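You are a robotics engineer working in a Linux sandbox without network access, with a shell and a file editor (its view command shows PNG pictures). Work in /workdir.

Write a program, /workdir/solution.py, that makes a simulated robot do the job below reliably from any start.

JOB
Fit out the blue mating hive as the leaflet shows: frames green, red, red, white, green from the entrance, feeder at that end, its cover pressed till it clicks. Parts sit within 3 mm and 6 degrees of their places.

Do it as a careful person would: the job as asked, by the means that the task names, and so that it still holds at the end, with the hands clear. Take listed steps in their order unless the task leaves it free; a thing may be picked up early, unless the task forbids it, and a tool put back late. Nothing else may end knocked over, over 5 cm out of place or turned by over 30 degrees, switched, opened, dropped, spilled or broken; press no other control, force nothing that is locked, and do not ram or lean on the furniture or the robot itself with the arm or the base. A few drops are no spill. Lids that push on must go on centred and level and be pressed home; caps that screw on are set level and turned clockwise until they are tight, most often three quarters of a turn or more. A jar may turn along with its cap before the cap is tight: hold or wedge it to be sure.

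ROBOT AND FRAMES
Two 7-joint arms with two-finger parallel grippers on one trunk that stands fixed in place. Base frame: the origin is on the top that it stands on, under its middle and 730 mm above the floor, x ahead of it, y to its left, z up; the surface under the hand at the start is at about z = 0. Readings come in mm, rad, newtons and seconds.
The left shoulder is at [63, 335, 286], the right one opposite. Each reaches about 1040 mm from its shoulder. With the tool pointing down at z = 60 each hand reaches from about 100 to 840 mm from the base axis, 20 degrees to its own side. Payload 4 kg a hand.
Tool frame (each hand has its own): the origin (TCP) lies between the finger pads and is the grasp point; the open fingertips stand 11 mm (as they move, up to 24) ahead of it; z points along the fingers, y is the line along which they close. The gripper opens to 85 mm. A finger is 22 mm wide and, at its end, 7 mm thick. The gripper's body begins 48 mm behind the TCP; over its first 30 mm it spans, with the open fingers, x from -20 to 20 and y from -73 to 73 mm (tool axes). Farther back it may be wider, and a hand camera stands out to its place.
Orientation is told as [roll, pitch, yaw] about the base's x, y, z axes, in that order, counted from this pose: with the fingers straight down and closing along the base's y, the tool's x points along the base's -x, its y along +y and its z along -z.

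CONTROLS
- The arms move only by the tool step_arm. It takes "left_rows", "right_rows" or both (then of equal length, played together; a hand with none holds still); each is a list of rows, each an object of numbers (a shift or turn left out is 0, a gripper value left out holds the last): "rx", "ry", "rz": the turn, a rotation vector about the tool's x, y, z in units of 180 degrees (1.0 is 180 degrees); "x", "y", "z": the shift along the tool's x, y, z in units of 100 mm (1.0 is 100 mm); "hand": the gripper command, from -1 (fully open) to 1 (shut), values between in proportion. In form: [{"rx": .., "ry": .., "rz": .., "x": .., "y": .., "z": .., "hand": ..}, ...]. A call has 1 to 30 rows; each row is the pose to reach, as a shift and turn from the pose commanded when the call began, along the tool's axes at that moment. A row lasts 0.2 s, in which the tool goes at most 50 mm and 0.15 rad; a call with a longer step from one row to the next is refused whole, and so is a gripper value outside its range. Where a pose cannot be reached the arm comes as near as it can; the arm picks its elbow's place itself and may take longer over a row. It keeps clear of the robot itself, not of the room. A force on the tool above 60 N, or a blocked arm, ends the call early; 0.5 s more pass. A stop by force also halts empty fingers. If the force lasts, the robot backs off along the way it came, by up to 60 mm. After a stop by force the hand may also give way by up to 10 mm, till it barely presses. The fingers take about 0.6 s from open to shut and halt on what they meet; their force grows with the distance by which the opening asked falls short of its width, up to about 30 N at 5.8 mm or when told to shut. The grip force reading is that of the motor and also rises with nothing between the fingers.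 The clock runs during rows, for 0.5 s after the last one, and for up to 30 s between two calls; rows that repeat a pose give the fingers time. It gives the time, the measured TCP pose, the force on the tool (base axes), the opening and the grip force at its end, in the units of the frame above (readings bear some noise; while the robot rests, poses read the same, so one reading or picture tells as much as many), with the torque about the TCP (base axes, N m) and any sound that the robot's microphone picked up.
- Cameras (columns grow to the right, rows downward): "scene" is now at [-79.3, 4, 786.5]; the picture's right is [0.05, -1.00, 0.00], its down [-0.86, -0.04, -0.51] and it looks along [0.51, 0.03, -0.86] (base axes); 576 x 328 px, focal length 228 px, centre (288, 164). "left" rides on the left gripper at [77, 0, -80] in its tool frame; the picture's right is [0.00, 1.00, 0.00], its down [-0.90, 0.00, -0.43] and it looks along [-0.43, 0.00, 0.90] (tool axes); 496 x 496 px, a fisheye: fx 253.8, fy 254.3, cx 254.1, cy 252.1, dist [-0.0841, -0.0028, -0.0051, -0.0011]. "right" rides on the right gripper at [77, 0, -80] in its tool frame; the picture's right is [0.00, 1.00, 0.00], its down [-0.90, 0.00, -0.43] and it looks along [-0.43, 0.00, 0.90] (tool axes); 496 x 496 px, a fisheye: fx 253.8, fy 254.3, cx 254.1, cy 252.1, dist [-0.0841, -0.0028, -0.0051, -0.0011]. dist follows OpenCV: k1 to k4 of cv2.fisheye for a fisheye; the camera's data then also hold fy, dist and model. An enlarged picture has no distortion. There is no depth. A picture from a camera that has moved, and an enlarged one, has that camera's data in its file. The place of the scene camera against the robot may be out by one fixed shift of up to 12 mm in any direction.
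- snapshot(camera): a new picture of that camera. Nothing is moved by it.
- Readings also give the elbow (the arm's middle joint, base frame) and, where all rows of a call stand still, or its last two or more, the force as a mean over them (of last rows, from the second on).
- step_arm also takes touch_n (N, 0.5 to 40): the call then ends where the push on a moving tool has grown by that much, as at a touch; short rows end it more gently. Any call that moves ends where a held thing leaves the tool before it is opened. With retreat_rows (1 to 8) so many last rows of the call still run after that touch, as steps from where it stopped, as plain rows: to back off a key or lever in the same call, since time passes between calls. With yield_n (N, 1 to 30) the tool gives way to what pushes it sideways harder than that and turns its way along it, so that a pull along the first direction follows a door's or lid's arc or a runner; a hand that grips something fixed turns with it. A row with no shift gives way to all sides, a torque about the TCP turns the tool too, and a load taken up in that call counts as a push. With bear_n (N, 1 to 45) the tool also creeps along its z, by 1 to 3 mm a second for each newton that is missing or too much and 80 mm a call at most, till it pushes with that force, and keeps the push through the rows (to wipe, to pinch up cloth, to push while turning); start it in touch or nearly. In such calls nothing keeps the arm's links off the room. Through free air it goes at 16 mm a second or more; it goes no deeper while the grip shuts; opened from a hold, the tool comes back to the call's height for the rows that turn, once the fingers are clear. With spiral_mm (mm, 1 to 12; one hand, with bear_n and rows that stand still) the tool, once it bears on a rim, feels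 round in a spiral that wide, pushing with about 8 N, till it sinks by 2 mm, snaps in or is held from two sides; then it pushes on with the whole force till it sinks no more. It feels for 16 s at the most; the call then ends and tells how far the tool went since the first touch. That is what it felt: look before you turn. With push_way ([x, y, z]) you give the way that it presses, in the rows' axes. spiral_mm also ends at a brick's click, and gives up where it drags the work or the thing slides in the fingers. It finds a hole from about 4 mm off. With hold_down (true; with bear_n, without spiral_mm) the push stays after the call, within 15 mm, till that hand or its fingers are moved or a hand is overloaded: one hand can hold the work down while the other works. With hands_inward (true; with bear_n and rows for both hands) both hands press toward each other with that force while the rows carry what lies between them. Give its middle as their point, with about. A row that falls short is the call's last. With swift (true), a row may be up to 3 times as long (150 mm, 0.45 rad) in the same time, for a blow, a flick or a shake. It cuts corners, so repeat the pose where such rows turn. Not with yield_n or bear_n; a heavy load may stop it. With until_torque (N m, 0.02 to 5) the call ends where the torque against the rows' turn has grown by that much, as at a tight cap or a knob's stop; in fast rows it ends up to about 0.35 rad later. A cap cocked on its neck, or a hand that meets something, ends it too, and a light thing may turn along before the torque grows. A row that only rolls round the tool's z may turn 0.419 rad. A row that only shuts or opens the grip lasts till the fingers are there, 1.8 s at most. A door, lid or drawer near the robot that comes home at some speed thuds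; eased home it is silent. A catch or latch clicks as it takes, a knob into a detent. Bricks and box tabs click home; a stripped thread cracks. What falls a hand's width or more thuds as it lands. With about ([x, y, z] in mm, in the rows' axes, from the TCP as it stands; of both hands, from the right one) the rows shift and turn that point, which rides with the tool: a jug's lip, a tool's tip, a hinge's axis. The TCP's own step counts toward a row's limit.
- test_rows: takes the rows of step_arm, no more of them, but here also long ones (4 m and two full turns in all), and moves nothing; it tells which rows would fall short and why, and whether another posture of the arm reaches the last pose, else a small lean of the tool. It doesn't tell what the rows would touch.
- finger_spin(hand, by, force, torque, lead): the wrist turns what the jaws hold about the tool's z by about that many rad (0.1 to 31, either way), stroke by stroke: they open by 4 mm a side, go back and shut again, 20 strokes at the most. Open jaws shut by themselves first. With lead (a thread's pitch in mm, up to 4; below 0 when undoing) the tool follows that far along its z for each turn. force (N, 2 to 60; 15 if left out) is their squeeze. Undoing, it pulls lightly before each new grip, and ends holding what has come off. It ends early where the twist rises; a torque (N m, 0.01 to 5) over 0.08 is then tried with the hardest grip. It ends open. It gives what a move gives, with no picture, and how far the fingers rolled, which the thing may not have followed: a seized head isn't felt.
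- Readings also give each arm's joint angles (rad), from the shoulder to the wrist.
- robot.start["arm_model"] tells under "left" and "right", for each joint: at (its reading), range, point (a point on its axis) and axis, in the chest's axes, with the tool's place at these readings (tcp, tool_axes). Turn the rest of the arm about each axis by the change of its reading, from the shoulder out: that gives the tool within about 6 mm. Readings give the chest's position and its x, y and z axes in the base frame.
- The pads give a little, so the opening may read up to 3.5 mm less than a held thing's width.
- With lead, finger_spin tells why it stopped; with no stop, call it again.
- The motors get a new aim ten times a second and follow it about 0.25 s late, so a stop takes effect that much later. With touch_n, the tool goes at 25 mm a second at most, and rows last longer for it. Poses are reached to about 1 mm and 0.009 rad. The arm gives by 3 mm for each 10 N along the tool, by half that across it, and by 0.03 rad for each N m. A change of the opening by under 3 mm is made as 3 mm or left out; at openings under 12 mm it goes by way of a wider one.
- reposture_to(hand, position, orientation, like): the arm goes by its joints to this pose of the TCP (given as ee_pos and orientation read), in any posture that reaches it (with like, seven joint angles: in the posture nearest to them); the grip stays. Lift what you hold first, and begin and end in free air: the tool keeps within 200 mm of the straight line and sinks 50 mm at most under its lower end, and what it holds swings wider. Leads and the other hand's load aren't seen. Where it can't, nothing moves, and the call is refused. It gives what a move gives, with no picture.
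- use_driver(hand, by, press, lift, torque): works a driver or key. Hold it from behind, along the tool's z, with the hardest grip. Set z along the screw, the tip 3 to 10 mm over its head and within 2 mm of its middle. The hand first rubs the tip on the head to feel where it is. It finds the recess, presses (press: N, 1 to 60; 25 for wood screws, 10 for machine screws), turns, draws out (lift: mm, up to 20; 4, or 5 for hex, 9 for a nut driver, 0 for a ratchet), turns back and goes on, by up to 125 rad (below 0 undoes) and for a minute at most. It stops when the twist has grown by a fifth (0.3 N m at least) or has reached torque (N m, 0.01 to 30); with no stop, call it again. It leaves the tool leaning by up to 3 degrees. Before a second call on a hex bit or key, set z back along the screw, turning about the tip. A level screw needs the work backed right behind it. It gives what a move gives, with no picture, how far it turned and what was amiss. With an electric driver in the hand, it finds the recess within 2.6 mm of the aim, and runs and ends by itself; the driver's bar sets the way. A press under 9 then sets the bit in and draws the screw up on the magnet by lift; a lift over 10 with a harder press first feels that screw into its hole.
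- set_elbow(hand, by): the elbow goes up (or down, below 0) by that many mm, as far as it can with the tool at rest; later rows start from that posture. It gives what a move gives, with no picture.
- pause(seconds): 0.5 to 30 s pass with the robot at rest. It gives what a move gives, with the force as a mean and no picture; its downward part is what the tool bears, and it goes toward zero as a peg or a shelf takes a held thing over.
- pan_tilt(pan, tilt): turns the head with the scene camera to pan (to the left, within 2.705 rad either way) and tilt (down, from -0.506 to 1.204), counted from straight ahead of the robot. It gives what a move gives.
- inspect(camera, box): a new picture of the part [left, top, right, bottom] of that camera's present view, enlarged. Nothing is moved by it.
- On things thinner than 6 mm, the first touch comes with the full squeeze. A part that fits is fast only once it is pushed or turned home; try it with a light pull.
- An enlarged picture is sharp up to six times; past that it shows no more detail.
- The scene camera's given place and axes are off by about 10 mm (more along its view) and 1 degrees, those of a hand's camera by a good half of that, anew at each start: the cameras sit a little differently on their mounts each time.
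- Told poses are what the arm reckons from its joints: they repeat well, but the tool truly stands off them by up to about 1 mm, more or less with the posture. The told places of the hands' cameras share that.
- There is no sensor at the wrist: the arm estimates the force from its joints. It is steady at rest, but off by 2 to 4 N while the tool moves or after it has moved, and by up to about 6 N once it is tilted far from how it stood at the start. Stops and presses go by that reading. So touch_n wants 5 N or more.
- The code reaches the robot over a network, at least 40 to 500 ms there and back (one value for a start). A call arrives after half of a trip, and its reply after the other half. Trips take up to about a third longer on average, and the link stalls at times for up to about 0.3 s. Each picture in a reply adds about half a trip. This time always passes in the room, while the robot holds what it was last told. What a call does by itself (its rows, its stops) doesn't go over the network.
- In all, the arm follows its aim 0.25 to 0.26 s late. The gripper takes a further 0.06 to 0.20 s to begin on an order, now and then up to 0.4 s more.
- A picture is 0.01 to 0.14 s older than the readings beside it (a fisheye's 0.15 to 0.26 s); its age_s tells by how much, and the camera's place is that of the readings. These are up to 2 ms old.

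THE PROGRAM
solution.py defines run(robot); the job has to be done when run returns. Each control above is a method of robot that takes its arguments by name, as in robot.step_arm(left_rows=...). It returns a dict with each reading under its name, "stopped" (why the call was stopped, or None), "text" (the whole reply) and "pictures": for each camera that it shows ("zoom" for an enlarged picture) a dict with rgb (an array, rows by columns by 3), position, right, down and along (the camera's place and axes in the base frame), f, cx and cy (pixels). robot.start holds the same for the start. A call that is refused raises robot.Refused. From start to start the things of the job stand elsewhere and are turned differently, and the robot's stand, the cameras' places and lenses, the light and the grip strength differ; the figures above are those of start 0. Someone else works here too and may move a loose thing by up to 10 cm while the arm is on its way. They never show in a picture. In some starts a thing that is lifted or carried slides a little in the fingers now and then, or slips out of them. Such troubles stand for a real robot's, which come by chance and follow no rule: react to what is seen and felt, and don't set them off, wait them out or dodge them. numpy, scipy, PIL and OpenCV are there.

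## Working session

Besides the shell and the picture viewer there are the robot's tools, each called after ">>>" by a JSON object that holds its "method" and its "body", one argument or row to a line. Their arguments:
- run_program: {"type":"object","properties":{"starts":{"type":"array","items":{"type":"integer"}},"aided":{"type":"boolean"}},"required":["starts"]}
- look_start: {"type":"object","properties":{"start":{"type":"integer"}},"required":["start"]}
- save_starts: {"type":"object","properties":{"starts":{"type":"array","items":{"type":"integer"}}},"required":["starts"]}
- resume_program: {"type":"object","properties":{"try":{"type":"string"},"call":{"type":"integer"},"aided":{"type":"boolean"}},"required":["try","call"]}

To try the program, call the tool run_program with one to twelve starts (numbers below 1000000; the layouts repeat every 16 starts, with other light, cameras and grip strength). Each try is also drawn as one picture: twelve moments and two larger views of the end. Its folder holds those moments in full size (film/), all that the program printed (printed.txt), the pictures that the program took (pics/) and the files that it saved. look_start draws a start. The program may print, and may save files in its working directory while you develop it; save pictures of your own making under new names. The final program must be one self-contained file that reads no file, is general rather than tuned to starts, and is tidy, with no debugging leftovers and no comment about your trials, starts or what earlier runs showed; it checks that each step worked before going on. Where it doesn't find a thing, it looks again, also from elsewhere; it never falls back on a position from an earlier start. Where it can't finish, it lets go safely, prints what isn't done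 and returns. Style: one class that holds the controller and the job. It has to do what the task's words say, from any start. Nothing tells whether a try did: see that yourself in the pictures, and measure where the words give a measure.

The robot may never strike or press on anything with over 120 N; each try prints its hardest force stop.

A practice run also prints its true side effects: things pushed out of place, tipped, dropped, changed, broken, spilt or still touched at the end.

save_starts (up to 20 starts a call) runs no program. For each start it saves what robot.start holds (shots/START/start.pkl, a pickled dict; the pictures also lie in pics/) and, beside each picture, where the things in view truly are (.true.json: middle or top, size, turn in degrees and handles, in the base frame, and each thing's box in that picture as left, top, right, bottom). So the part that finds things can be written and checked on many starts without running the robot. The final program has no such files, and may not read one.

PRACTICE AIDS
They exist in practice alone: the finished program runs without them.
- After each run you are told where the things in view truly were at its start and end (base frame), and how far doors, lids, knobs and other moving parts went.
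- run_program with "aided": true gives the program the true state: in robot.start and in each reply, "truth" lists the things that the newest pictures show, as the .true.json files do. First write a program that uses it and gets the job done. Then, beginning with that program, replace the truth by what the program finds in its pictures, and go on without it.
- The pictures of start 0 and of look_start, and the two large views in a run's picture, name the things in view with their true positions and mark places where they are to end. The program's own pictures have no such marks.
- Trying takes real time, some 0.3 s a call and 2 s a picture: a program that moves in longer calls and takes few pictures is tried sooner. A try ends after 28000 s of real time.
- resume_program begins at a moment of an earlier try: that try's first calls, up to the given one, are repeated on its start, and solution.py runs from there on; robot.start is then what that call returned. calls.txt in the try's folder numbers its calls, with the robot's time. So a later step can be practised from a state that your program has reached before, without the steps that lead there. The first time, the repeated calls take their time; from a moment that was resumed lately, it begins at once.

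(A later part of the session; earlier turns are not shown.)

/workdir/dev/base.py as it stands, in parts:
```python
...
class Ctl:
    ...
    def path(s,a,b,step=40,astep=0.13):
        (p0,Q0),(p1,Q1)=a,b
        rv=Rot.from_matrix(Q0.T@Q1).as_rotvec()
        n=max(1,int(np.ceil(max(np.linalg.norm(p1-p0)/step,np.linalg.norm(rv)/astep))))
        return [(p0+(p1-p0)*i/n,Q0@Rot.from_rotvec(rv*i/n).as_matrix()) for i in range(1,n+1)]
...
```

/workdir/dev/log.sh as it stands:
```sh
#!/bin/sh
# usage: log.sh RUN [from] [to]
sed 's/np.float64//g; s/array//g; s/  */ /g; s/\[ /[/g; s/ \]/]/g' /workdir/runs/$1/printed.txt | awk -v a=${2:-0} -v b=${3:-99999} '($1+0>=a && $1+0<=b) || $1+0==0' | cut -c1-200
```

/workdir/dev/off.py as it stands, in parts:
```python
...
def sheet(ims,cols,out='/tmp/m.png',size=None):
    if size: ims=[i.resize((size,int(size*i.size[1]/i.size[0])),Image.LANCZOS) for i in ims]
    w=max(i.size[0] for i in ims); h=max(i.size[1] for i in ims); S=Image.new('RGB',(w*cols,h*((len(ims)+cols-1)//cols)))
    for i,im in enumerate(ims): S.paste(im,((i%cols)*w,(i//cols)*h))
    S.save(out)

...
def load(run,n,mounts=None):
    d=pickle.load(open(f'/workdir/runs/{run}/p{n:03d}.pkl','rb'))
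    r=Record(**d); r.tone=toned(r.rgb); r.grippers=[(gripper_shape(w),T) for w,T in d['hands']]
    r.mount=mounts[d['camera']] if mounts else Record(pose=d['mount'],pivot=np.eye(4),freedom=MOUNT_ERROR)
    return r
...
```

>>> {"method": "run_program", "body": {
  "starts": [0,3,13,21,22,23]
}}

```text
start 0: the program ran to its end; ended at 1536 s after 915 calls; force stops 0; side effects: none; picture: runs/011_start0/film.png
truly, at the start (base frame, mm): entrance gate middle [819.0, -234.0, 57.0], turned 135.0 degrees; foundation frame middle [580.0, -255.0, 69.0], turned 135.0 degrees; brood frame middle [654.0, -180.0, 69.0], turned 135.0 degrees; brood frame middle [555.0, -279.0, 69.0], turned 135.0 degrees; honey store frame middle [629.0, -205.0, 69.0], turned 135.0 degrees; foundation frame middle [605.0, -230.0, 69.0], turned 135.0 degrees; crown board middle [304.0, 42.0, 25.0], turned 135.0 degrees; queen cage middle [750.0, -304.0, 47.0], turned 135.0 degrees; syrup feeder middle [672.0, -382.0, 35.0], turned 135.0 degrees; bee guard middle [460.0, 120.0, 25.0], turned 135.0 degrees; hive roof middle [170.0, 191.0, 64.0], turned 135.0 degrees; feeder cover middle [392.0, 187.0, 22.0], turned 135.0 degrees; mating hive middle [460.0, -78.0, 79.0], turned 135.0 degrees; hive leaflet middle [382.0, -475.0, 133.0], turned 144.0 degrees; hive board middle [456.0, -39.0, 60.0], turned 135.0 degrees
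truly, at the end (base frame, mm): entrance gate middle [527.0, -14.0, 67.0], turned 133.0 degrees; foundation frame middle [493.0, -46.0, 87.0], turned 133.0 degrees; brood frame middle [442.0, -94.0, 87.0], turned 133.0 degrees; honey store frame middle [417.0, -117.0, 87.0], turned 133.0 degrees; foundation frame middle [392.0, -141.0, 87.0], turned 133.0 degrees; crown board middle [441.0, -93.0, 150.0], turned 133.0 degrees; queen cage middle [403.0, -128.0, 126.0], turned 133.0 degrees; syrup feeder middle [475.0, -61.0, 157.0], turned 133.0 degrees; bee guard middle [472.0, -62.0, 160.0], turned 133.0 degrees; hive roof middle [248.0, 185.0, 64.0], turned 135.0 degrees; feeder cover middle [475.0, -61.0, 183.0], turned 133.0 degrees; hive leaflet middle [382.0, -475.0, 133.0], turned 144.0 degrees
 []
1449.5   watch #877 True sup 0.77 0.84 hive [ 31.12 -46.99  12.09  -3.  ] rel [  0.42  -0.54 107.95   0.28   0.25 178.92] slide [ 0.   -0.04 -1.66  0.04 -0.08 -0.  ]
1451.9    MOVE SHORT right [ 1.06 -1.98 -3.76 -0.22  0.46  0.92] [0.604, 0.393, 0.089, 1.552, -0.037, 1.21, 0.225] [0.3, 3.1, -4.8]
1451.9   watch #880 True sup 0.80 0.85 hive [ 31.25 -47.11  12.15  -3.06] rel [  2.05  -2.26 129.89  -0.07   0.4  179.91] slide [ 0.1  -0.02  0.28 -0.09  0.1  -0.01]
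1454.7   watch #884 True sup 0.76 0.90 hive [ 31.08 -47.08  12.12  -3.01] rel [  0.97   0.67 134.62   0.3   -0.11 179.82] slide [-0.   -0.04 -0.08  0.12  0.02 -0.01]
1460.8    #887 step_arm {} stopped in row 14 (right hand): TOUCH []
1460.8   lower 35.3 left 9.4 [0.4, 1.6, -3.3]
1460.8   watch #889 True sup 0.77 0.80 hive [ 31.08 -47.2   12.14  -3.03] rel [  0.12   0.35 108.07   0.1    0.11 179.84] slide [ 0.03  0.05 -0.07  0.1  -0.2   0.1 ]
1479.3    #890 step_arm {'bear_n': 10, 'spiral_mm': 3}  []
1479.3   watch #892 True sup 0.76 0.74 hive [ 29.8  -49.01  12.07  -2.12] rel [  -0.17   -0.32  107.75    0.12    0.15 -179.19] slide [-0.08 -0.07 -0.01 -0.06  0.    0.25]
1482.3    MOVE SHORT right [ 0.13  1.3  -3.64  0.23  0.29 -0.28] [0.6, 0.387, 0.056, 1.559, -0.01, 1.204, 0.222] [1.5, 1.5, -3.5]
1482.3   watch #895 True sup 0.76 0.88 hive [ 29.75 -48.63  12.06  -2.07] rel [  -0.79   -1.22  130.36    0.11   -0.13 -179.41] slide [-0.1  -0.03  0.01 -0.05  0.27 -0.13]
1485.0   watch #899 True sup 0.76 0.86 hive [ 29.52 -48.52  12.01  -2.  ] rel [   0.58    0.08  134.01   -0.17    0.14 -179.97] slide [-0.04  0.01  0.01 -0.02  0.06 -0.13]
1491.2    #902 step_arm {} stopped in row 14 (right hand): TOUCH []
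1491.2   lower 34.9 left 8.7 [1.7, 1.7, -3.1]
1491.2   watch #904 True sup 0.75 0.81 hive [ 29.55 -48.86  11.92  -2.11] rel [  -0.74    1.36  108.      0.29    0.16 -179.83] slide [ 0.13  0.11 -0.1  -0.1  -0.17  0.07]
1509.5    #905 step_arm {'bear_n': 10, 'spiral_mm': 3}  []
1509.5   watch #907 True sup 0.75 0.79 hive [ 29.86 -49.04  11.93  -2.17] rel [   0.56   -0.99  107.88    0.22    0.15 -179.32] slide [ 0.09 -0.12 -0.01 -0.23 -0.47  0.19]
1509.5 insert #907 False [   0.56   -0.99  107.88    0.22    0.15 -179.32]
1512.2    MOVE SHORT right [-0.39 -0.89 -3.14  0.4   0.29 -0.52] [0.572, 0.339, 0.031, 1.393, -0.005, 1.412, 0.218] [1.9, 1.0, -3.6]
1520.0   lower 45.0 left 3.1 [0.1, 2.7, 0.8]
1525.1 PUT BACK
Stopped, as the roof would not go into its place. Not fitted: roof.
cpu 171.10385299 calls 915

start 3: the program ran to its end; ended at 1355 s after 769 calls; force stops 0; side effects: none; picture: runs/011_start3/film.png
truly, at the start (base frame, mm): entrance gate middle [819.0, -234.0, 57.0], turned 135.0 degrees; foundation frame middle [580.0, -254.0, 69.0], turned 135.0 degrees; brood frame middle [654.0, -180.0, 69.0], turned 135.0 degrees; brood frame middle [555.0, -279.0, 69.0], turned 135.0 degrees; honey store frame middle [629.0, -205.0, 69.0], turned 135.0 degrees; foundation frame middle [605.0, -230.0, 69.0], turned 135.0 degrees; crown board middle [304.0, 43.0, 25.0], turned 135.0 degrees; queen cage middle [750.0, -304.0, 47.0], turned 135.0 degrees; syrup feeder middle [672.0, -382.0, 35.0], turned 135.0 degrees; bee guard middle [460.0, 120.0, 25.0], turned 135.0 degrees; hive roof middle [170.0, 191.0, 64.0], turned 135.0 degrees; feeder cover middle [392.0, 188.0, 22.0], turned 135.0 degrees; mating hive middle [460.0, -77.0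, 79.0], turned 135.0 degrees; hive board middle [456.0, -39.0, 60.0], turned 135.0 degrees; hive leaflet middle [332.0, -417.0, 133.0], turned 153.0 degrees
truly, at the end (base frame, mm): entrance gate middle [519.0, -2.0, 67.0], turned 138.0 degrees; foundation frame middle [396.0, -140.0, 87.0], turned 138.0 degrees; brood frame middle [465.0, -63.0, 87.0], turned 138.0 degrees; brood frame middle [441.0, -89.0, 87.0], turned 138.0 degrees; honey store frame middle [418.0, -115.0, 87.0], turned 138.0 degrees; foundation frame middle [488.0, -37.0, 87.0], turned 138.0 degrees; crown board middle [442.0, -89.0, 150.0], turned 138.0 degrees; queen cage middle [406.0, -128.0, 126.0], turned 138.0 degrees; syrup feeder middle [473.0, -55.0, 157.0], turned 138.0 degrees; bee guard middle [471.0, -57.0, 160.0], turned 138.0 degrees; hive roof middle [168.0, 190.0, 64.0], turned 135.0 degrees; feeder cover middle [473.0, -55.0, 183.0], turned 138.0 degrees; hive leaflet middle [335.0, -417.0, 133.0], turned 153.0 degrees
  1.37] rel [  -0.46   -0.95  108.12    0.17    0.12 -179.11] slide [-0.16 -0.05 -1.47  0.36 -0.11  0.27]
1269.1    MOVE SHORT right [ 2.56 -1.08 -4.83 -0.35  0.34 -0.17] [0.646, 0.4, 0.127, 1.541, -0.051, 1.227, 0.328] [1.8, 1.4, -6.0]
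1269.1   watch #734 True sup 0.79 0.86 hive [ 25.67 -44.33  11.98   2.24] rel [  1.87  -2.3  129.04   0.34   0.3  179.94] slide [-0.03 -0.02  0.15 -0.17  0.51 -0.1 ]
1272.1   watch #738 True sup 0.78 0.85 hive [ 25.77 -44.28  12.03   2.23] rel [  -0.02    0.07  134.7     0.13    0.29 -179.87] slide [ 0.06  0.04  0.21 -0.01 -0.03 -0.06]
1278.5    #741 step_arm {} stopped in row 14 (right hand): TOUCH []
1278.5   lower 35.7 left 9.5 [0.8, 0.7, -2.4]
1278.5   watch #743 True sup 0.81 0.85 hive [ 25.78 -44.53  12.01   2.21] rel [   0.2     0.07  107.93    0.16    0.14 -179.82] slide [ 0.12  0.   -0.11 -0.03 -0.1  -0.03]
1297.1    #744 step_arm {'bear_n': 10, 'spiral_mm': 3}  []
1297.1   watch #746 True sup 0.78 0.86 hive [ 25.59 -44.5   11.95   2.29] rel [ -0.74   0.33 107.99   0.16   0.15 179.45] slide [-0.35  0.03 -1.49  0.11  0.23 -0.16]
1299.8    MOVE SHORT right [ 0.97  1.48 -3.04  0.13  0.06  0.69] [0.641, 0.405, 0.098, 1.531, -0.03, 1.236, 0.298] [1.5, 0.5, -6.8]
1299.8   watch #749 True sup 0.80 0.88 hive [ 25.59 -44.17  11.95   2.26] rel [  -1.93   -0.94  130.79    0.3    -0.01 -179.82] slide [-0.01 -0.11  0.21 -0.04  0.19 -0.01]
1303.0   watch #753 True sup 0.75 0.88 hive [ 25.34 -44.57  12.1    2.34] rel [   0.1     1.24  133.92    0.21    0.1  -179.83] slide [ 0.09  0.11 -0.1  -0.01 -0.15  0.04]
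1309.3    #756 step_arm {} stopped in row 14 (right hand): TOUCH []
1309.3   lower 34.8 left 8.2 [-0.2, 1.7, -1.1]
1309.3   watch #758 True sup 0.83 0.86 hive [ 25.53 -44.51  11.98   2.31] rel [  -0.5     0.6   107.84    0.2     0.12 -179.77] slide [-0.   -0.04 -0.29  0.02 -0.01 -0.03]
1328.0    #759 step_arm {'bear_n': 10, 'spiral_mm': 3}  []
1328.0   watch #761 True sup 0.80 0.85 hive [ 25.4  -44.52  11.92   2.35] rel [ -1.1   -1.91 107.91   0.23   0.11 179.81] slide [ 0.04  0.11 -0.02  0.16 -0.37 -0.3 ]
1328.0 insert #761 False [ -1.1   -1.91 107.91   0.23   0.11 179.81]
1331.2    MOVE SHORT right [-0.35 -0.44 -3.27 -0.17  0.29  0.17] [0.616, 0.358, 0.072, 1.368, -0.017, 1.44, 0.284] [0.3, 1.8, -5.5]
1339.6    #764 step_arm {} stopped in row 9 (right hand): TOUCH []
1339.6   lower 45.0 left 3.2 [0.1, 0.4, -0.4]
1343.8 PUT BACK
Stopped, as the roof would not go into its place. Not fitted: roof.
cpu 127.154955351 calls 769

start 13: the program ran to its end; ended at 745 s after 409 calls; force stops 0; side effects: none; picture: runs/011_start13/film.png
truly, at the start (base frame, mm): entrance gate middle [819.0, -234.0, 57.0], turned 135.0 degrees; foundation frame middle [580.0, -254.0, 69.0], turned 135.0 degrees; brood frame middle [654.0, -180.0, 69.0], turned 135.0 degrees; brood frame middle [555.0, -279.0, 69.0], turned 135.0 degrees; honey store frame middle [629.0, -205.0, 69.0], turned 135.0 degrees; foundation frame middle [605.0, -230.0, 69.0], turned 135.0 degrees; crown board middle [304.0, 43.0, 25.0], turned 135.0 degrees; queen cage middle [750.0, -304.0, 47.0], turned 135.0 degrees; syrup feeder middle [672.0, -382.0, 35.0], turned 135.0 degrees; bee guard middle [460.0, 120.0, 25.0], turned 135.0 degrees; hive roof middle [170.0, 191.0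, 64.0], turned 135.0 degrees; feeder cover middle [392.0, 188.0, 22.0], turned 135.0 degrees; mating hive middle [460.0, -77.0, 79.0], turned 135.0 degrees; hive leaflet middle [507.0, -497.0, 133.0], turned 136.0 degrees; hive board middle [456.0, -39.0, 60.0], turned 135.0 degrees
truly, at the end (base frame, mm): entrance gate middle [530.0, -6.0, 67.0], turned 135.0 degrees; foundation frame middle [498.0, -38.0, 87.0], turned 135.0 degrees; brood frame middle [475.0, -64.0, 87.0], turned 135.0 degrees; brood frame middle [450.0, -88.0, 87.0], turned 135.0 degrees; honey store frame middle [425.0, -113.0, 87.0], turned 135.0 degrees; foundation frame middle [400.0, -138.0, 87.0], turned 135.0 degrees; crown board middle [449.0, -88.0, 150.0], turned 135.0 degrees; queen cage middle [412.0, -125.0, 126.0], turned 145.0 degrees; syrup feeder middle [654.0, -353.0, 38.0], turned 130.0 degrees; bee guard middle [460.0, 120.0, 25.0], turned 135.0 degrees; hive roof middle [170.0, 191.0, 64.0], turned 135.0 degrees; feeder cover middle [392.0, 188.0, 22.0], turned 135.0 degrees; hive leaflet middle [507.0, -497.0, 133.0], turned 136.0 degrees
  0.62    0.25   -0.03   -0.11] [-0.105, 0.731, -0.195, 1.061, 0.134, 1.358, 0.829] [0.9, -0.2, -0.9]
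 554.1 insert #326 False [314.47 -36.07 174.77   0.03  -0.19   6.55]
 560.8 recognise feeder p330 at [395.87 -91.14] (np.float64(0.66), array([365.37, -82.37,  25.14,  -0.01,  -0.  , -32.18]))
 560.8 plan right ('tool yaw', -167, 'lean', np.float64(0.0), 'up', array([365.37, -82.37, 185.25]))
 569.2 pick #335 False 0.46 [364.56 -82.76  22.73  -0.01  -0.   -31.21] 31.9 0.0
 574.5 recognise feeder p339 at [365.37 -82.36] None
 586.8 recognise feeder p342 at [-428.15   28.64] None
 597.1 recognise feeder p345 at [ 138.24 -336.23] None
 613.2 recognise feeder p355 at [-78.49 106.77] None
 624.1 recognise feeder p358 at [204.71 103.59] None
 635.2 recognise feeder p361 at [-31.82  23.33] None
 646.2 recognise feeder p364 at [ 159.1  -167.58] None
 657.3 recognise feeder p367 at [-222.74  214.25] None
 665.0 recognise feeder p370 at [-335.88    2.12] None
 674.6 recognise feeder p373 at [ -53.03 -280.72] None
 685.5 recognise feeder p376 at [335.88   9.19] (np.float64(0.65), array([360.08, -84.22,  14.46,   0.  ,  -0.01, -21.56]))
 685.5 plan right ('tool yaw', -157, 'lean', np.float64(0.0), 'up', array([360.08, -84.22, 185.25]))
 692.9    MOVE SHORT right [-2.42 -1.3   2.36 -0.41 -0.   -0.54] [-0.079, 0.89, -0.07, 1.222, 0.058, 1.033, 0.405] [5.1, -0.5, 3.5]
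 694.1    #382 step_arm {} stopped in row 2 (right hand): TOUCH []
 695.6    #383 step_arm {} stopped in row 3 (right hand): TOUCH []
 695.6   lower 24.0 left 20.0 [2.0, -0.6, -1.6]
 698.9 pick #385 False 0.6 [360.06 -83.35  16.94  -0.    -0.01 -21.56] 31.9 0.0
 704.1 recognise feeder p389 at [360.07 -84.22] (np.float64(0.69), array([364.35, -80.34,  30.07,  -0.  ,   0.  ,  23.34]))
 704.1 plan right ('tool yaw', -112, 'lean', np.float64(0.0), 'up', array([364.35, -80.34, 185.25]))
 713.8 pick #394 False 0.53 [359.33 -82.64  28.71  -0.01   0.    23.34] 32.3 0.0
 720.8 recognise feeder p398 at [364.35 -80.34] (np.float64(0.72), array([365.22, -80.12,  31.91,  -0.  ,   0.  ,  -2.95]))
 720.8 plan right ('tool yaw', -138, 'lean', np.float64(0.0), 'up', array([365.22, -80.12, 185.25]))
 730.3    #404 step_arm {} stopped in row 2 (right hand): TOUCH []
 730.3   lower 24.0 left 22.4 [0.2, -1.7, 0.0]
 733.7 pick #406 False 0.65 [362.44 -79.17  27.49  -0.01   0.    -2.95] 32.3 0.0
Stopped, as the feeder would not go into its place. Not fitted: feeder, bee guard, feeder cover, roof.
cpu 46.283791490999995 calls 409

start 21: the program ran to its end; ended at 381 s after 160 calls; force stops 0; side effects: none; picture: runs/011_start21/film.png
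truly, at the start (base frame, mm): entrance gate middle [819.0, -234.0, 57.0], turned 135.0 degrees; foundation frame middle [580.0, -255.0, 69.0], turned 135.0 degrees; brood frame middle [654.0, -180.0, 69.0], turned 135.0 degrees; brood frame middle [555.0, -279.0, 69.0], turned 135.0 degrees; honey store frame middle [629.0, -205.0, 69.0], turned 135.0 degrees; foundation frame middle [605.0, -230.0, 69.0], turned 135.0 degrees; crown board middle [304.0, 42.0, 25.0], turned 135.0 degrees; queen cage middle [750.0, -304.0, 47.0], turned 135.0 degrees; syrup feeder middle [672.0, -382.0, 35.0], turned 135.0 degrees; bee guard middle [460.0, 120.0, 25.0], turned 135.0 degrees; hive roof middle [170.0, 191.0, 64.0], turned 135.0 degrees; feeder cover middle [392.0, 187.0, 22.0], turned 135.0 degrees; mating hive middle [460.0, -78.0, 79.0], turned 135.0 degrees; hive board middle [456.0, -39.0, 60.0], turned 135.0 degrees; hive leaflet middle [355.0, -499.0, 133.0], turned 147.0 degrees
truly, at the end (base frame, mm): entrance gate middle [690.0, -74.0, 10.0], turned 133.0 degrees; foundation frame middle [580.0, -255.0, 69.0], turned 135.0 degrees; brood frame middle [654.0, -180.0, 69.0], turned 135.0 degrees; brood frame middle [555.0, -279.0, 69.0], turned 135.0 degrees; honey store frame middle [629.0, -205.0, 69.0], turned 135.0 degrees; foundation frame middle [605.0, -230.0, 69.0], turned 135.0 degrees; crown board middle [304.0, 42.0, 25.0], turned 135.0 degrees; queen cage middle [750.0, -304.0, 47.0], turned 135.0 degrees; syrup feeder middle [672.0, -382.0, 35.0], turned 135.0 degrees; bee guard middle [460.0, 120.0, 25.0], turned 135.0 degrees; hive roof middle [170.0, 191.0, 64.0], turned 135.0 degrees; feeder cover middle [392.0, 187.0, 22.0], turned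 135.0 degrees; hive leaflet middle [355.0, -499.0, 133.0], turned 147.0 degrees
40.01  12.09  -0.02  -0.01  -0.22] [array([ 5.23,  1.97, 11.2 , -0.06,  0.3 ,  0.29]), array([ 0.12,  1.91, -8.65, -0.41, -0.43,  0.38])]
 155.4 recognise entrance gate p60 at [212.13 -39.6 ] None
 173.8 recognise entrance gate p71 at [-31.82  23.33] None
 184.1 recognise entrance gate p74 at [ 159.1  -167.58] None
 194.6 recognise entrance gate p77 at [-222.74  214.25] None
 201.5 recognise entrance gate p80 at [-335.88    2.12] None
 210.1 recognise entrance gate p83 at [ -53.03 -280.72] None
 220.3 recognise entrance gate p86 at [335.88   9.19] (np.float64(0.93), array([395.26, 104.41,  10.03,  -0.01,  -0.  ,  -0.66]))
 220.3 plan right ('tool yaw', -136, 'lean', np.float64(16.0), 'up', array([350.59,  98.98, 170.15]))
 228.7   lower 24.0 left -0.4 [-1.5, -1.4, 2.6]
 233.2 pick #95 True 0.91 [395.11 104.18  10.11  -0.01  -0.    -0.46] 13.9 35.6
 236.4    #97 step_arm {} stopped in row 10 (right hand): the held thing left the tool ['heard: thud']
 236.4    MOVE SHORT right [ -12.32 -123.68   -3.83    0.2    -0.01   -0.34] [0.26, 0.632, -0.195, 1.141, 0.021, 1.114, 0.363] [-1.1, -1.5, 1.1]
 236.4 insert #97 False [123.79 120.07 158.15   0.01  -0.1   -0.38]
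 239.7 recognise entrance gate p100 at [395.42 118.91] None
 243.5 recognise entrance gate p102 at [212.13 -39.6 ] None
 263.6 recognise entrance gate p113 at [154.86 123.74] None
 274.0 recognise entrance gate p116 at [-31.82  23.33] (np.float64(0.61), array([152.42, -70.01,   3.4 ,   0.  ,  -0.  , 177.21]))
 274.0 plan left ('tool yaw', -138, 'lean', np.float64(0.0), 'up', array([121.65, -37.18, 170.15]))
 283.8 pick #121 False 0.11 [150.85 -60.75   3.35   0.    -0.   177.02] 27.6 0.1
 293.4 recognise entrance gate p125 at [151.72 -84.5 ] None
 296.4 recognise entrance gate p127 at [245.01 -40.66] None
 298.9 recognise entrance gate p129 at [154.86 123.74] None
 317.3 recognise entrance gate p140 at [-31.82  23.33] None
 327.6 recognise entrance gate p143 at [ 159.1  -167.58] None
 338.1 recognise entrance gate p146 at [-222.74  214.25] None
 344.9 recognise entrance gate p149 at [-335.88    2.12] None
 353.6 recognise entrance gate p152 at [ -53.03 -280.72] None
 363.7 recognise entrance gate p155 at [335.88   9.19] None
 374.2 recognise entrance gate p158 at [-45.96 391.03] None
Stopped, as the entrance gate was not found. Not fitted: entrance gate, green frame, red frame, red frame, white frame, green frame, crown board, queen cage, feeder, bee guard, feeder cover, roof.
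cpu 35.644913928 calls 160

start 22: the program ran to its end; ended at 1375 s after 690 calls; force stops 0; side effects: none; picture: runs/011_start22/film.png
truly, at the start (base frame, mm): entrance gate middle [819.0, -234.0, 57.0], turned 135.0 degrees; foundation frame middle [580.0, -254.0, 69.0], turned 135.0 degrees; brood frame middle [654.0, -180.0, 69.0], turned 135.0 degrees; brood frame middle [555.0, -279.0, 69.0], turned 135.0 degrees; honey store frame middle [629.0, -205.0, 69.0], turned 135.0 degrees; foundation frame middle [605.0, -230.0, 69.0], turned 135.0 degrees; crown board middle [304.0, 43.0, 25.0], turned 135.0 degrees; queen cage middle [750.0, -304.0, 47.0], turned 135.0 degrees; syrup feeder middle [672.0, -382.0, 35.0], turned 135.0 degrees; bee guard middle [460.0, 120.0, 25.0], turned 135.0 degrees; hive roof middle [170.0, 191.0, 64.0], turned 135.0 degrees; feeder cover middle [392.0, 188.0, 22.0], turned 135.0 degrees; mating hive middle [460.0, -77.0, 79.0], turned 135.0 degrees; hive leaflet middle [471.0, -485.0, 133.0], turned 136.0 degrees; hive board middle [456.0, -39.0, 60.0], turned 135.0 degrees
truly, at the end (base frame, mm): entrance gate middle [521.0, -5.0, 67.0], turned 136.0 degrees; foundation frame middle [489.0, -39.0, 87.0], turned 136.0 degrees; brood frame middle [465.0, -64.0, 87.0], turned 136.0 degrees; brood frame middle [441.0, -89.0, 87.0], turned 136.0 degrees; honey store frame middle [417.0, -113.0, 87.0], turned 136.0 degrees; foundation frame middle [393.0, -139.0, 87.0], turned 136.0 degrees; crown board middle [442.0, -89.0, 150.0], turned 136.0 degrees; queen cage middle [405.0, -126.0, 126.0], turned 128.0 degrees; syrup feeder middle [474.0, -56.0, 157.0], turned 136.0 degrees;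 bee guard middle [472.0, -57.0, 160.0], turned 138.0 degrees; hive roof middle [232.0, 157.0, 64.0], turned 137.0 degrees; feeder cover middle [474.0, -56.0, 183.0], turned 136.0 degrees; hive leaflet middle [471.0, -485.0, 133.0], turned 136.0 degrees
1.06   -2.07  129.27   -0.     -0.43 -179.45] slide [-0.03 -0.15 -0.04 -0.3  -0.04  0.07]
1280.3    MOVE SHORT right [-0.4   2.02  2.77 -0.39  0.02  0.7 ] [0.641, 0.428, 0.105, 1.475, -0.033, 1.297, 0.272] [-0.1, -0.5, -7.3]
1280.3   watch #653 True sup 0.80 0.89 hive [ 28.68 -42.59  11.9   -0.89] rel [  -2.64    0.32  136.5    -0.15    0.32 -179.13] slide [-0.03 -0.02  0.17 -0.12 -0.12 -0.24]
1284.9   watch #657 True sup 0.80 0.90 hive [ 28.66 -42.71  11.96  -0.88] rel [ -0.15   0.4  133.52   0.12   0.01 179.88] slide [-0.09  0.11  0.    0.14 -0.02 -0.09]
1292.8    #660 step_arm {} stopped in row 11 (right hand): TOUCH []
1294.4    #661 step_arm {} stopped in row 3 (right hand): TOUCH []
1294.4   lower 34.5 left 15.5 [-0.2, 0.2, -3.5]
1294.4   watch #663 True sup 0.78 0.91 hive [ 28.18 -42.69  11.89  -0.92] rel [  -0.64    0.83  107.92    0.47    0.36 -179.93] slide [ 0.36  0.05  7.15  0.23 -0.11 -0.05]
1307.5    #664 step_arm {'bear_n': 10, 'spiral_mm': 3} stopped in row 1 (right hand): it sank and bears again, or is held from two sides []
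1307.5   watch #666 True sup 0.80 0.90 hive [ 28.45 -42.5   11.76  -0.98] rel [ -0.99   0.26 107.95   0.59   0.37 179.38] slide [-0.09  0.09 -0.69  0.17  0.58 -0.35]
1311.4   watch #669 True sup 0.81 0.89 hive [ 28.59 -42.7   11.92  -1.03] rel [ -0.88  -0.04 134.01   0.56   0.19 179.2 ] slide [-0.08 -0.07  0.2  -0.06 -0.03  0.07]
1315.9   watch #673 True sup 0.82 0.85 hive [ 28.12 -42.52  11.85  -1.01] rel [  0.32   0.29 133.87   0.17  -0.03 179.63] slide [-0.01  0.1  -0.29  0.19 -0.06  0.02]
1324.1    #676 step_arm {} stopped in row 14 (right hand): TOUCH []
1324.1   lower 35.6 left 9.6 [0.7, 2.6, -3.5]
1324.1   watch #678 True sup 0.80 0.92 hive [ 28.29 -42.76  11.73  -1.  ] rel [ -0.83   0.48 108.19   0.35   0.31 179.58] slide [ 0.06 -0.05 -0.01 -0.07 -0.1   0.13]
1344.0    #679 step_arm {'bear_n': 10, 'spiral_mm': 3}  []
1344.0   watch #681 True sup 0.81 0.89 hive [ 28.05 -44.02  11.54  -0.24] rel [  -0.52   -2.38  108.36    0.49    0.33 -179.76] slide [-0.77 -0.02 -3.    0.34  1.56  0.6 ]
1344.0 insert #681 False [  -0.52   -2.38  108.36    0.49    0.33 -179.76]
1348.9    MOVE SHORT right [ 1.67  2.32 -3.66  0.36  0.57  0.18] [0.623, 0.394, 0.052, 1.306, 0.017, 1.524, 0.243] [0.0, 0.0, -7.0]
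1357.4    #684 step_arm {} stopped in row 9 (right hand): TOUCH []
1357.4   lower 45.0 left 3.6 [-0.5, 1.6, -2.1]
1363.3 PUT BACK
Stopped, as the roof would not go into its place. Not fitted: roof.
cpu 100.250133806 calls 689

start 23: the program ran to its end; ended at 1877 s after 949 calls; force stops 0; side effects: none; picture: runs/011_start23/film.png
truly, at the start (base frame, mm): entrance gate middle [819.0, -234.0, 57.0], turned 135.0 degrees; foundation frame middle [580.0, -254.0, 69.0], turned 135.0 degrees; brood frame middle [654.0, -180.0, 69.0], turned 135.0 degrees; brood frame middle [555.0, -279.0, 69.0], turned 135.0 degrees; honey store frame middle [629.0, -205.0, 69.0], turned 135.0 degrees; foundation frame middle [605.0, -230.0, 69.0], turned 135.0 degrees; crown board middle [304.0, 43.0, 25.0], turned 135.0 degrees; queen cage middle [750.0, -304.0, 47.0], turned 135.0 degrees; syrup feeder middle [672.0, -382.0, 35.0], turned 135.0 degrees; bee guard middle [460.0, 120.0, 25.0], turned 135.0 degrees; hive roof middle [170.0, 191.0, 64.0], turned 135.0 degrees; feeder cover middle [392.0, 188.0, 22.0], turned 135.0 degrees; mating hive middle [460.0, -77.0, 79.0], turned 135.0 degrees; hive board middle [456.0, -39.0, 60.0], turned 135.0 degrees; hive leaflet middle [466.0, -521.0, 133.0], turned 125.0 degrees
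truly, at the end (base frame, mm): entrance gate middle [528.0, -16.0, 67.0], turned 132.0 degrees; foundation frame middle [389.0, -140.0, 87.0], turned 132.0 degrees; brood frame middle [467.0, -70.0, 87.0], turned 132.0 degrees; brood frame middle [442.0, -93.0, 87.0], turned 132.0 degrees; honey store frame middle [416.0, -117.0, 87.0], turned 132.0 degrees; foundation frame middle [493.0, -46.0, 87.0], turned 132.0 degrees; crown board middle [441.0, -94.0, 150.0], turned 132.0 degrees; queen cage middle [402.0, -128.0, 126.0], turned 112.0 degrees; syrup feeder middle [475.0, -62.0, 157.0], turned 130.0 degrees; bee guard middle [474.0, -61.0, 160.0], turned 133.0 degrees; hive roof middle [172.0, 189.0, 64.0], turned 136.0 degrees; feeder cover middle [475.0, -62.0, 183.0], turned 132.0 degrees; hive leaflet middle [466.0, -521.0, 133.0], turned 125.0 degrees
0.07  0.12 -0.82]
1784.6    MOVE SHORT right [ 0.24 -1.06 -3.84 -0.26  0.51 -1.04] [0.656, 0.405, 0.159, 1.538, -0.072, 1.236, 0.229] [0.8, 0.8, -6.5]
1784.6   watch #910 True sup 0.78 0.81 hive [ 27.3  -50.35  11.8   -1.87] rel [ -0.24   0.89 129.61   0.78   0.22 178.7 ] slide [0.12 0.1  0.48 0.18 1.01 0.27]
1788.6   watch #914 True sup 0.75 0.79 hive [ 27.19 -50.33  11.85  -1.88] rel [ -0.76   0.73 134.39  -0.27   0.27 178.4 ] slide [-0.3   0.02 -0.11  0.02 -0.48  0.42]
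1793.1   watch #918 True sup 0.77 0.81 hive [ 27.25 -50.3   11.87  -1.86] rel [ -0.25   1.51 134.06   0.35   0.02 178.88] slide [ 0.06 -0.04  0.09  0.12  0.17  0.02]
1800.8    #921 step_arm {} stopped in row 14 (right hand): TOUCH []
1800.8   lower 35.1 left 9.3 [0.6, 1.7, -0.8]
1800.8   watch #923 True sup 0.80 0.78 hive [ 27.33 -50.52  11.85  -1.94] rel [  0.21   1.17 108.36   0.22  -0.2  179.  ] slide [-0.04 -0.11 -0.08 -0.05 -0.25  0.08]
1811.6    #924 step_arm {'bear_n': 10, 'spiral_mm': 3} stopped in row 1 (right hand): it sank and bears again, or is held from two sides []
1811.6   watch #926 True sup 0.78 0.78 hive [ 28.39 -50.04  11.79  -2.44] rel [  0.2   -1.19 108.27   0.28  -0.18 179.6 ] slide [ 0.08 -0.03 -0.27  0.01 -0.18 -0.26]
1815.5   watch #929 True sup 0.79 0.83 hive [ 28.36 -49.99  11.97  -2.4 ] rel [ -0.04  -1.02 133.99   0.31  -0.14 179.42] slide [ 0.01 -0.1   0.2  -0.01  0.15  0.19]
1819.3   watch #933 True sup 0.79 0.82 hive [ 28.05 -50.    11.91  -2.34] rel [  0.19  -0.28 133.96  -0.21   0.1  179.83] slide [-0.18  0.18 -0.27 -0.11 -0.13 -0.02]
1827.0    #936 step_arm {} stopped in row 14 (right hand): TOUCH []
1827.0   lower 34.8 left 8.9 [-0.7, 2.9, -0.9]
1827.0   watch #938 True sup 0.79 0.78 hive [ 28.3  -50.09  11.83  -2.49] rel [ -0.11   0.99 108.12   0.18  -0.17 179.87] slide [ 0.11 -0.09  0.1   0.01 -0.01  0.12]
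1846.7    #939 step_arm {'bear_n': 10, 'spiral_mm': 3}  []
1846.7   watch #941 True sup 0.80 0.79 hive [ 27.95 -50.04  11.92  -2.47] rel [ -0.27   0.92 107.94   0.25  -0.17 178.81] slide [ 0.13  0.03 -0.12  0.34 -0.16 -0.16]
1846.7 insert #941 False [ -0.27   0.92 107.94   0.25  -0.17 178.81]
1850.9    MOVE SHORT right [ 0.95  1.26 -3.5  -0.02  0.   -0.8 ] [0.634, 0.353, 0.112, 1.375, -0.033, 1.438, 0.173] [-1.6, 2.7, -3.6]
1860.0    #944 step_arm {} stopped in row 10 (right hand): TOUCH []
1860.0   lower 45.0 left 3.1 [0.0, 2.2, 1.0]
1864.8 PUT BACK
Stopped, as the roof would not go into its place. Not fitted: roof.
cpu 176.71768033700002 calls 949
```

```bash
cd /workdir; cat > dev/anom.py <<'EOF'
import sys,re,glob,os
def nums(s): return [float(x) for x in re.findall(r'-?\d+\.?\d*(?:e-?\d+)?',s)]
for R in sys.argv[1:]:
  for d in sorted(glob.glob(f'/workdir/runs/{R}*')):
    print('==',os.path.basename(d))
    f=d+'/log.txt' if os.path.exists(d+'/log.txt') else d+'/printed.txt'
    part='';n=0;nones=0
    for l in open(f):
        l=re.sub(r' +',' ',l.replace('np.float64','').replace('array','')).replace('[ ','[').replace(' ]',']').strip()
        show=False
        if 'recognise' in l:
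            part=l.split('recognise ')[1].split(' p')[0]
            if l.endswith('None'): nones+=1
            else:
                s=nums(l.split('] (')[1])[0]
                show=nones>1 or s<.75
                if show: l+=' after %d misses'%nones
                nones=0
        elif 'watch' in l:
            sl=nums(l.split('slide')[1]); su=nums(l.split('sup')[1])[:2]
            show='False' in l or min(su)<.62 or (sl and (max(map(abs,sl[:3]))>2.5 or max(map(abs,sl[3:]))>2.5))
        elif any(k in l for k in ('False','left the tool','heard:','PUT','REFIND','spiral','Stopped','Error','Traceback','TRAVEL','fitted out','NOTE','force')) : show=True
        elif 'MOVE SHORT' in l: show=max(map(abs,nums(l.split('[')[1])[:3]))>5
        elif 'calibrated' in l: show=True; l=l.split('[(')[0]
        if show and not (part=='roof' and os.environ.get('NOROOF')):
            print(part[:6].ljust(6),l[:175])
EOF
NOROOF=1 python3 dev/anom.py 011
```

```text
== 011_start0
hive   69.2 calibrated 
entran 137.5 #68 step_arm {'bear_n': 10, 'spiral_mm': 3} []
bee gu 508.5 pick #365 False 0.0 [90.8 -176.68 10.68 0. 0. -7.31] 41.6 0.1
bee gu 523.0 recognise bee guard p374 at [-38.18 -21.92] ((0.89), ([-110.42, 116.38, 5.33, 0. , 0.01, 45.35])) after 2 misses
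feeder 608.8 #435 step_arm {'bear_n': 30} ['heard: snap']
feeder 612.1 MOVE SHORT left [0.31 0.25 -20.3 -0.57 -0.34 -0.] [0.754, 0.698, 0.035, 1.162, -0.017, 1.279, -1.511] [-0.9, -0.5, 0.2]
== 011_start13
hive   80.0 calibrated 
red fr 224.9 watch #119 True sup 0.97 0.88 hive [31.12 -40.65 11.88 -0.22] rel [0.38 33.91 154.66 -0.3 -0.27 -179.84] slide [0.08 0.22 3.73 -0.42 0.22 -0.13]
red fr 275.0 watch #151 True sup 0.96 0.85 hive [31.36 -40.46 11.58 -0.25] rel [-0.38 -1.07 155.57 -0.25 0.04 179.95] slide [0.11 0.04 2.74 -0.36 0.06 0.1]
queen  484.0 #279 step_arm {} stopped in row 10 (right hand): the held thing left the tool ['heard: thud']
queen  484.0 MOVE SHORT right [-4.34 -180.38 -0.67 0. -0.1 -0.01] [0.042, 0.504, -0.223, 1.349, 0.033, 1.223, 0.812] [-0.2, 0.7, -0.6]
queen  484.0 insert #279 False [172.19 0.86 174.38 0.09 0.02 15.67]
feeder 554.1 #326 step_arm {} stopped in row 3 (right hand): the held thing left the tool ['heard: thud']
feeder 554.1 MOVE SHORT right [119.77 -302.92 0.62 0.25 -0.03 -0.11] [-0.105, 0.731, -0.195, 1.061, 0.134, 1.358, 0.829] [0.9, -0.2, -0.9]
feeder 554.1 insert #326 False [314.47 -36.07 174.77 0.03 -0.19 6.55]
feeder 560.8 recognise feeder p330 at [395.87 -91.14] ((0.66), ([365.37, -82.37, 25.14, -0.01, -0. , -32.18])) after 0 misses
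feeder 569.2 pick #335 False 0.46 [364.56 -82.76 22.73 -0.01 -0. -31.21] 31.9 0.0
feeder 685.5 recognise feeder p376 at [335.88 9.19] ((0.65), ([360.08, -84.22, 14.46, 0. , -0.01, -21.56])) after 10 misses
feeder 698.9 pick #385 False 0.6 [360.06 -83.35 16.94 -0. -0.01 -21.56] 31.9 0.0
feeder 704.1 recognise feeder p389 at [360.07 -84.22] ((0.69), ([364.35, -80.34, 30.07, -0. , 0. , 23.34])) after 0 misses
feeder 713.8 pick #394 False 0.53 [359.33 -82.64 28.71 -0.01 0. 23.34] 32.3 0.0
feeder 720.8 recognise feeder p398 at [364.35 -80.34] ((0.72), ([365.22, -80.12, 31.91, -0. , 0. , -2.95])) after 0 misses
feeder 733.7 pick #406 False 0.65 [362.44 -79.17 27.49 -0.01 0. -2.95] 32.3 0.0
feeder Stopped, as the feeder would not go into its place. Not fitted: feeder, bee guard, feeder cover, roof.
== 011_start21
hive   23.4 recognise hive p12 at [31.82 -39.6] ((0.65), ([5.03, -30.53, 24.19, 0.01, -0.01, 90.07])) after 0 misses
hive   72.1 calibrated 
hive   141.7 calibrated 
entran 220.3 recognise entrance gate p86 at [335.88 9.19] ((0.93), ([395.26, 104.41, 10.03, -0.01, -0. , -0.66])) after 6 misses
entran 236.4 #97 step_arm {} stopped in row 10 (right hand): the held thing left the tool ['heard: thud']
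entran 236.4 MOVE SHORT right [-12.32 -123.68 -3.83 0.2 -0.01 -0.34] [0.26, 0.632, -0.195, 1.141, 0.021, 1.114, 0.363] [-1.1, -1.5, 1.1]
entran 236.4 insert #97 False [123.79 120.07 158.15 0.01 -0.1 -0.38]
entran 274.0 recognise entrance gate p116 at [-31.82 23.33] ((0.61), ([152.42, -70.01, 3.4 , 0. , -0. , 177.21])) after 3 misses
entran 283.8 pick #121 False 0.11 [150.85 -60.75 3.35 0. -0. 177.02] 27.6 0.1
entran Stopped, as the entrance gate was not found. Not fitted: entrance gate, green frame, red frame, red frame, white frame, green frame, crown board, queen cage, feeder, bee guard
== 011_start22
hive   84.7 calibrated 
entran 138.9 watch #63 True sup 0.60 0.95 hive [28.82 -39.87 11.33 -1.35] rel [0.37 99.65 55.01 -0.25 -0.4 -0.1] slide [0.06 -0.12 0.27 -0.53 -0.21 0.08]
entran 160.0 #70 step_arm {'bear_n': 10, 'spiral_mm': 3} stopped in row 1 (right hand): it sank and bears again, or is held from two sides []
red fr 264.2 watch #139 True sup 0.92 0.98 hive [29.45 -40.53 11.43 -1.05] rel [-2.61 33.05 150.86 -0.27 -1.27 179.51] slide [-4.47 1.63 7.19 -0.04 1.27 0.38]
feeder 657.6 recognise feeder p360 at [430.63 -96.87] ((0.96), ([395.13, -88.38, 16.29, 0. , 0. , 4.76])) after 5 misses
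feeder 806.9 #448 step_arm {'bear_n': 30} ['heard: snap']
feeder 811.9 MOVE SHORT left [0.17 0.88 -20. -0.69 0.11 0.] [0.771, 0.696, 0.061, 1.168, -0.031, 1.279, -1.433] [1.3, 0.4, -1.0]
== 011_start23
hive   79.5 calibrated 
entran 127.1 watch #57 True sup 0.60 0.97 hive [29.9 -40.39 11.35 0.47] rel [0.46 100.38 56.54 0.12 0.07 0.15] slide [-0.16 -0.28 -0.44 -0. 0. 0.09]
feeder 575.2 #335 step_arm {'bear_n': 10, 'spiral_mm': 3} []
feeder 581.0 MOVE SHORT right [0.33 2.61 -5.31 -0.28 0.34 -0.4] [0.417, 0.571, -0.262, 1.475, 0.15, 1.114, 0.236] [0.2, 0.4, -0.4]
bee gu 646.7 recognise bee guard p367 at [-222.74 214.25] ((0.68), ([-110.03, 113.74, 5.87, -0.01, -0.01, -1.65])) after 4 misses
feeder 729.6 #422 step_arm {'bear_n': 30} ['heard: snap']
feeder 733.9 MOVE SHORT left [0.25 1.41 -20.1 -0.69 0.23 -0.06] [0.738, 0.693, 0.005, 1.171, -0.003, 1.274, -1.344] [-1.1, 0.2, -1.2]
== 011_start3
hive   72.2 calibrated 
entran 130.7 #68 step_arm {'bear_n': 10, 'spiral_mm': 3} stopped in row 1 (right hand): it sank and bears again, or is held from two sides []
queen  437.6 watch #293 True sup 0.60 0.91 hive [29.97 -39.32 11.28 -0.36] rel [1.16 -54.02 174. -1.09 -0.71 8.3] slide [-0.66 0.71 0.32 -0.52 -1.23 -0.06]
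feeder 583.7 #402 step_arm {'bear_n': 30} ['heard: snap']
feeder 587.3 MOVE SHORT left [0.19 1.18 -21.1 -0.57 -0.11 -0.] [0.759, 0.698, 0.045, 1.169, -0.028, 1.274, -1.531] [-0.7, -0.2, -1.2]
```

```bash
cd /workdir; dev/log.sh 011_start13 470 556 | cut -c1-150; dev/log.sh 011_start0 595 625| cut -c1-170; ls runs/011_start13/film; cat runs/011_start13/calls.txt | sed -n '275,281p'
```

```text
 475.2 lower 24.0 left -0.6 [1.2, 0.7, -1.1]
 480.2 pick #277 True 0.96 [395.79 19.5 14.36 -0. 0. 15.43] 21.7 34.8
 484.0 #279 step_arm {} stopped in row 10 (right hand): the held thing left the tool ['heard: thud']
 484.0 MOVE SHORT right [-4.34 -180.38 -0.67 0. -0.1 -0.01] [0.042, 0.504, -0.223, 1.349, 0.033, 1.223, 0.812] [-0.2, 0.7, -0.6]
 484.0 insert #279 False [172.19 0.86 174.38 0.09 0.02 15.67]
 490.1 recognise queen cage p283 at [395.61 18.77] ((0.95), ([231.87, -31.01, 15.53, 0. , -0. , -0.32]))
 490.1 plan right ('tool yaw', -135, 'lean', (0.0), 'up', ([231.87, -31.01, 185.81]))
 499.9 lower 24.0 left -0.8 [0.7, 0.9, -0.8]
 505.0 pick #292 True 0.97 [229.41 -31.99 12.13 0. -0. -0.32] 21.7 34.8
 508.8 watch #296 True sup 0.63 0.92 hive [31.55 -40.97 11.03 -0.06] rel [-1.26 -53.39 173.87 -1. -0.54 -0.27] slide [-0.23 -0.22 0.99 -0.57 -1.07 0.0
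 514.5 lower 37.2 left -0.1 [-0.1, 0.3, 0.3]
 515.8 watch #302 True sup 0.97 0.90 hive [31.4 -40.45 11.2 -0.14] rel [-0.72 -52.12 137.57 -0.02 -0.13 -0.2] slide [0.35 -0.26 -0.79 -0.28 0.11 -0.]
 525.0 #305 step_arm {} stopped in row 26 (right hand): TOUCH []
 525.0 lower 60.0 left 6.3 [-0.1, -0.1, 2.0]
 525.0 insert #305 True [-1. -52.04 83.67 -0.02 -0.13 -0.2]
 531.8 watch #312 True sup 0.98 0.89 hive [31.45 -40.55 11.38 -0.18] rel [-1.06 -51.89 82.15 0.23 0.2 0.45] slide 
 531.8 CONFIRM #312 queen cage True
 536.9 recognise feeder p315 at [378.66 -85.21] ((0.97), ([395.87, -91.14, 16.22, -0. , 0. , 6.49]))
 536.9 plan right ('tool yaw', -129, 'lean', (0.0), 'up', ([395.87, -91.14, 185.25]))
 547.0 lower 24.0 left -0.8 [0.3, 1.1, -1.1]
 551.8 pick #324 True 0.94 [395.58 -90.5 16.18 0. 0. 6.49] 17.9 34.6
 554.1 #326 step_arm {} stopped in row 3 (right hand): the held thing left the tool ['heard: thud']
 554.1 MOVE SHORT right [119.77 -302.92 0.62 0.25 -0.03 -0.11] [-0.105, 0.731, -0.195, 1.061, 0.134, 1.358, 0.829] [0.9, -0.2, -0.9]
 554.1 insert #326 False [314.47 -36.07 174.77 0.03 -0.19 6.55]
Stopped, as the feeder would not go into its place. Not fitted: feeder, bee guard, feeder cover, roof.
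cpu 46.283791490999995 calls 409
 597.5 lower 17.6 left -0.8 [0.4, -0.1, -0.3]
 598.4 watch #427 True sup 0.89 0.96 hive [30.62 -40.42 11.86 -0.24] rel [0.8 47.77 170.47 -0.23 -0.01 0.28] slide [-0.05 0.23 -0.77 -0.06 -0.01 0.]
 600.8 watch #431 True sup 0.87 0.95 hive [30.6 -40.49 11.99 -0.23] rel [0.03 48.52 170.2 -0.22 -0.01 0.27] slide [0.11 -0.06 0.03 -0. 0.02 0.]
 605.3 #434 step_arm {} stopped in row 6 (left hand): TOUCH []
 605.3 lower 13.7 left 5.7 [-0.1, -0.1, 0.4]
 605.3 insert #434 True [0.17 48.26 162.2 -0.1 0.1 0.27]
 608.8 #435 step_arm {'bear_n': 30} ['heard: snap']
 612.1 MOVE SHORT left [0.31 0.25 -20.3 -0.57 -0.34 -0.] [0.754, 0.698, 0.035, 1.162, -0.017, 1.279, -1.511] [-0.9, -0.5, 0.2]
 614.6 watch #442 True sup 0.81 0.93 hive [30.55 -40.34 11.79 -0.31] rel [0.17 48.35 161.1 -0.06 0.11 -0.95] slide 
 614.6 CONFIRM #442 feeder cover True
 624.6 recognise roof p446 at [546.24 -140.36] None
Stopped, as the roof would not go into its place. Not fitted: roof.
cpu 171.10385299 calls 915
00_0s.png
01_34s.png
02_63s.png
03_112s.png
04_143s.png
05_183s.png
06_233s.png
07_291s.png
08_362s.png
09_505s.png
10_624s.png
11_745s.png
275 476.4 s step_arm
276 478.0 s step_arm
277 480.2 s step_arm
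278 481.2 s step_arm
279 484.0 s step_arm
280 485.6 s step_arm
281 486.8 s step_arm
```

View /workdir/runs/011_start13/film.png

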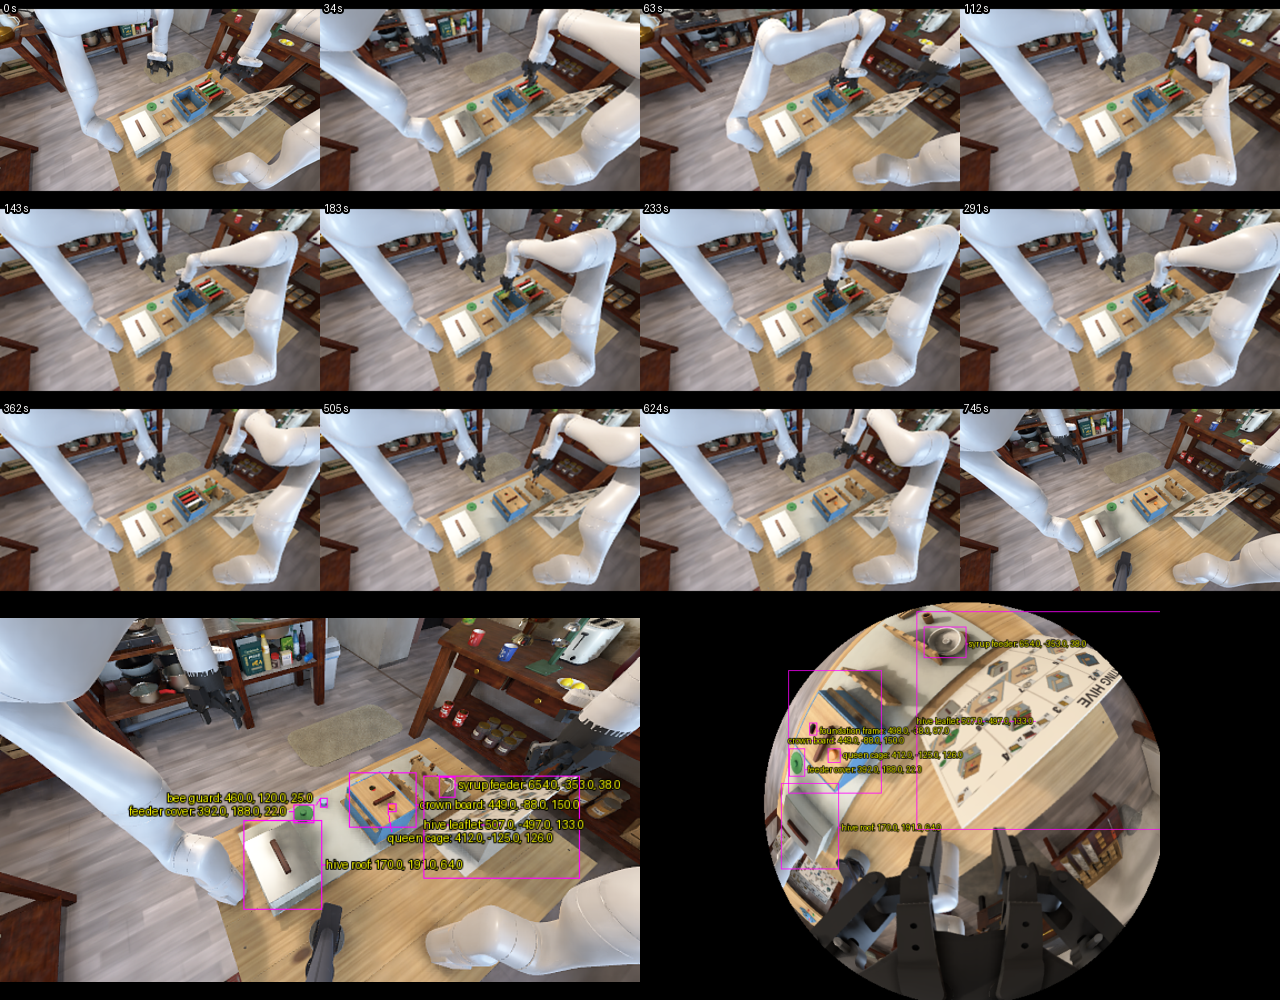

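```bash
cd /workdir; cat > /tmp/a.py <<'EOF'
exec(open('/workdir/dev/off.py').read())
ims=[Image.fromarray(load(R,n).rgb) for R,n in (('011_start13',283),('011_start13',330),('011_start13',376),('011_start21',113),('011_start21',129),('011_start21',12))]
sheet(ims,3)
EOF
python3 /tmp/a.py
```

```text
(no output)
```

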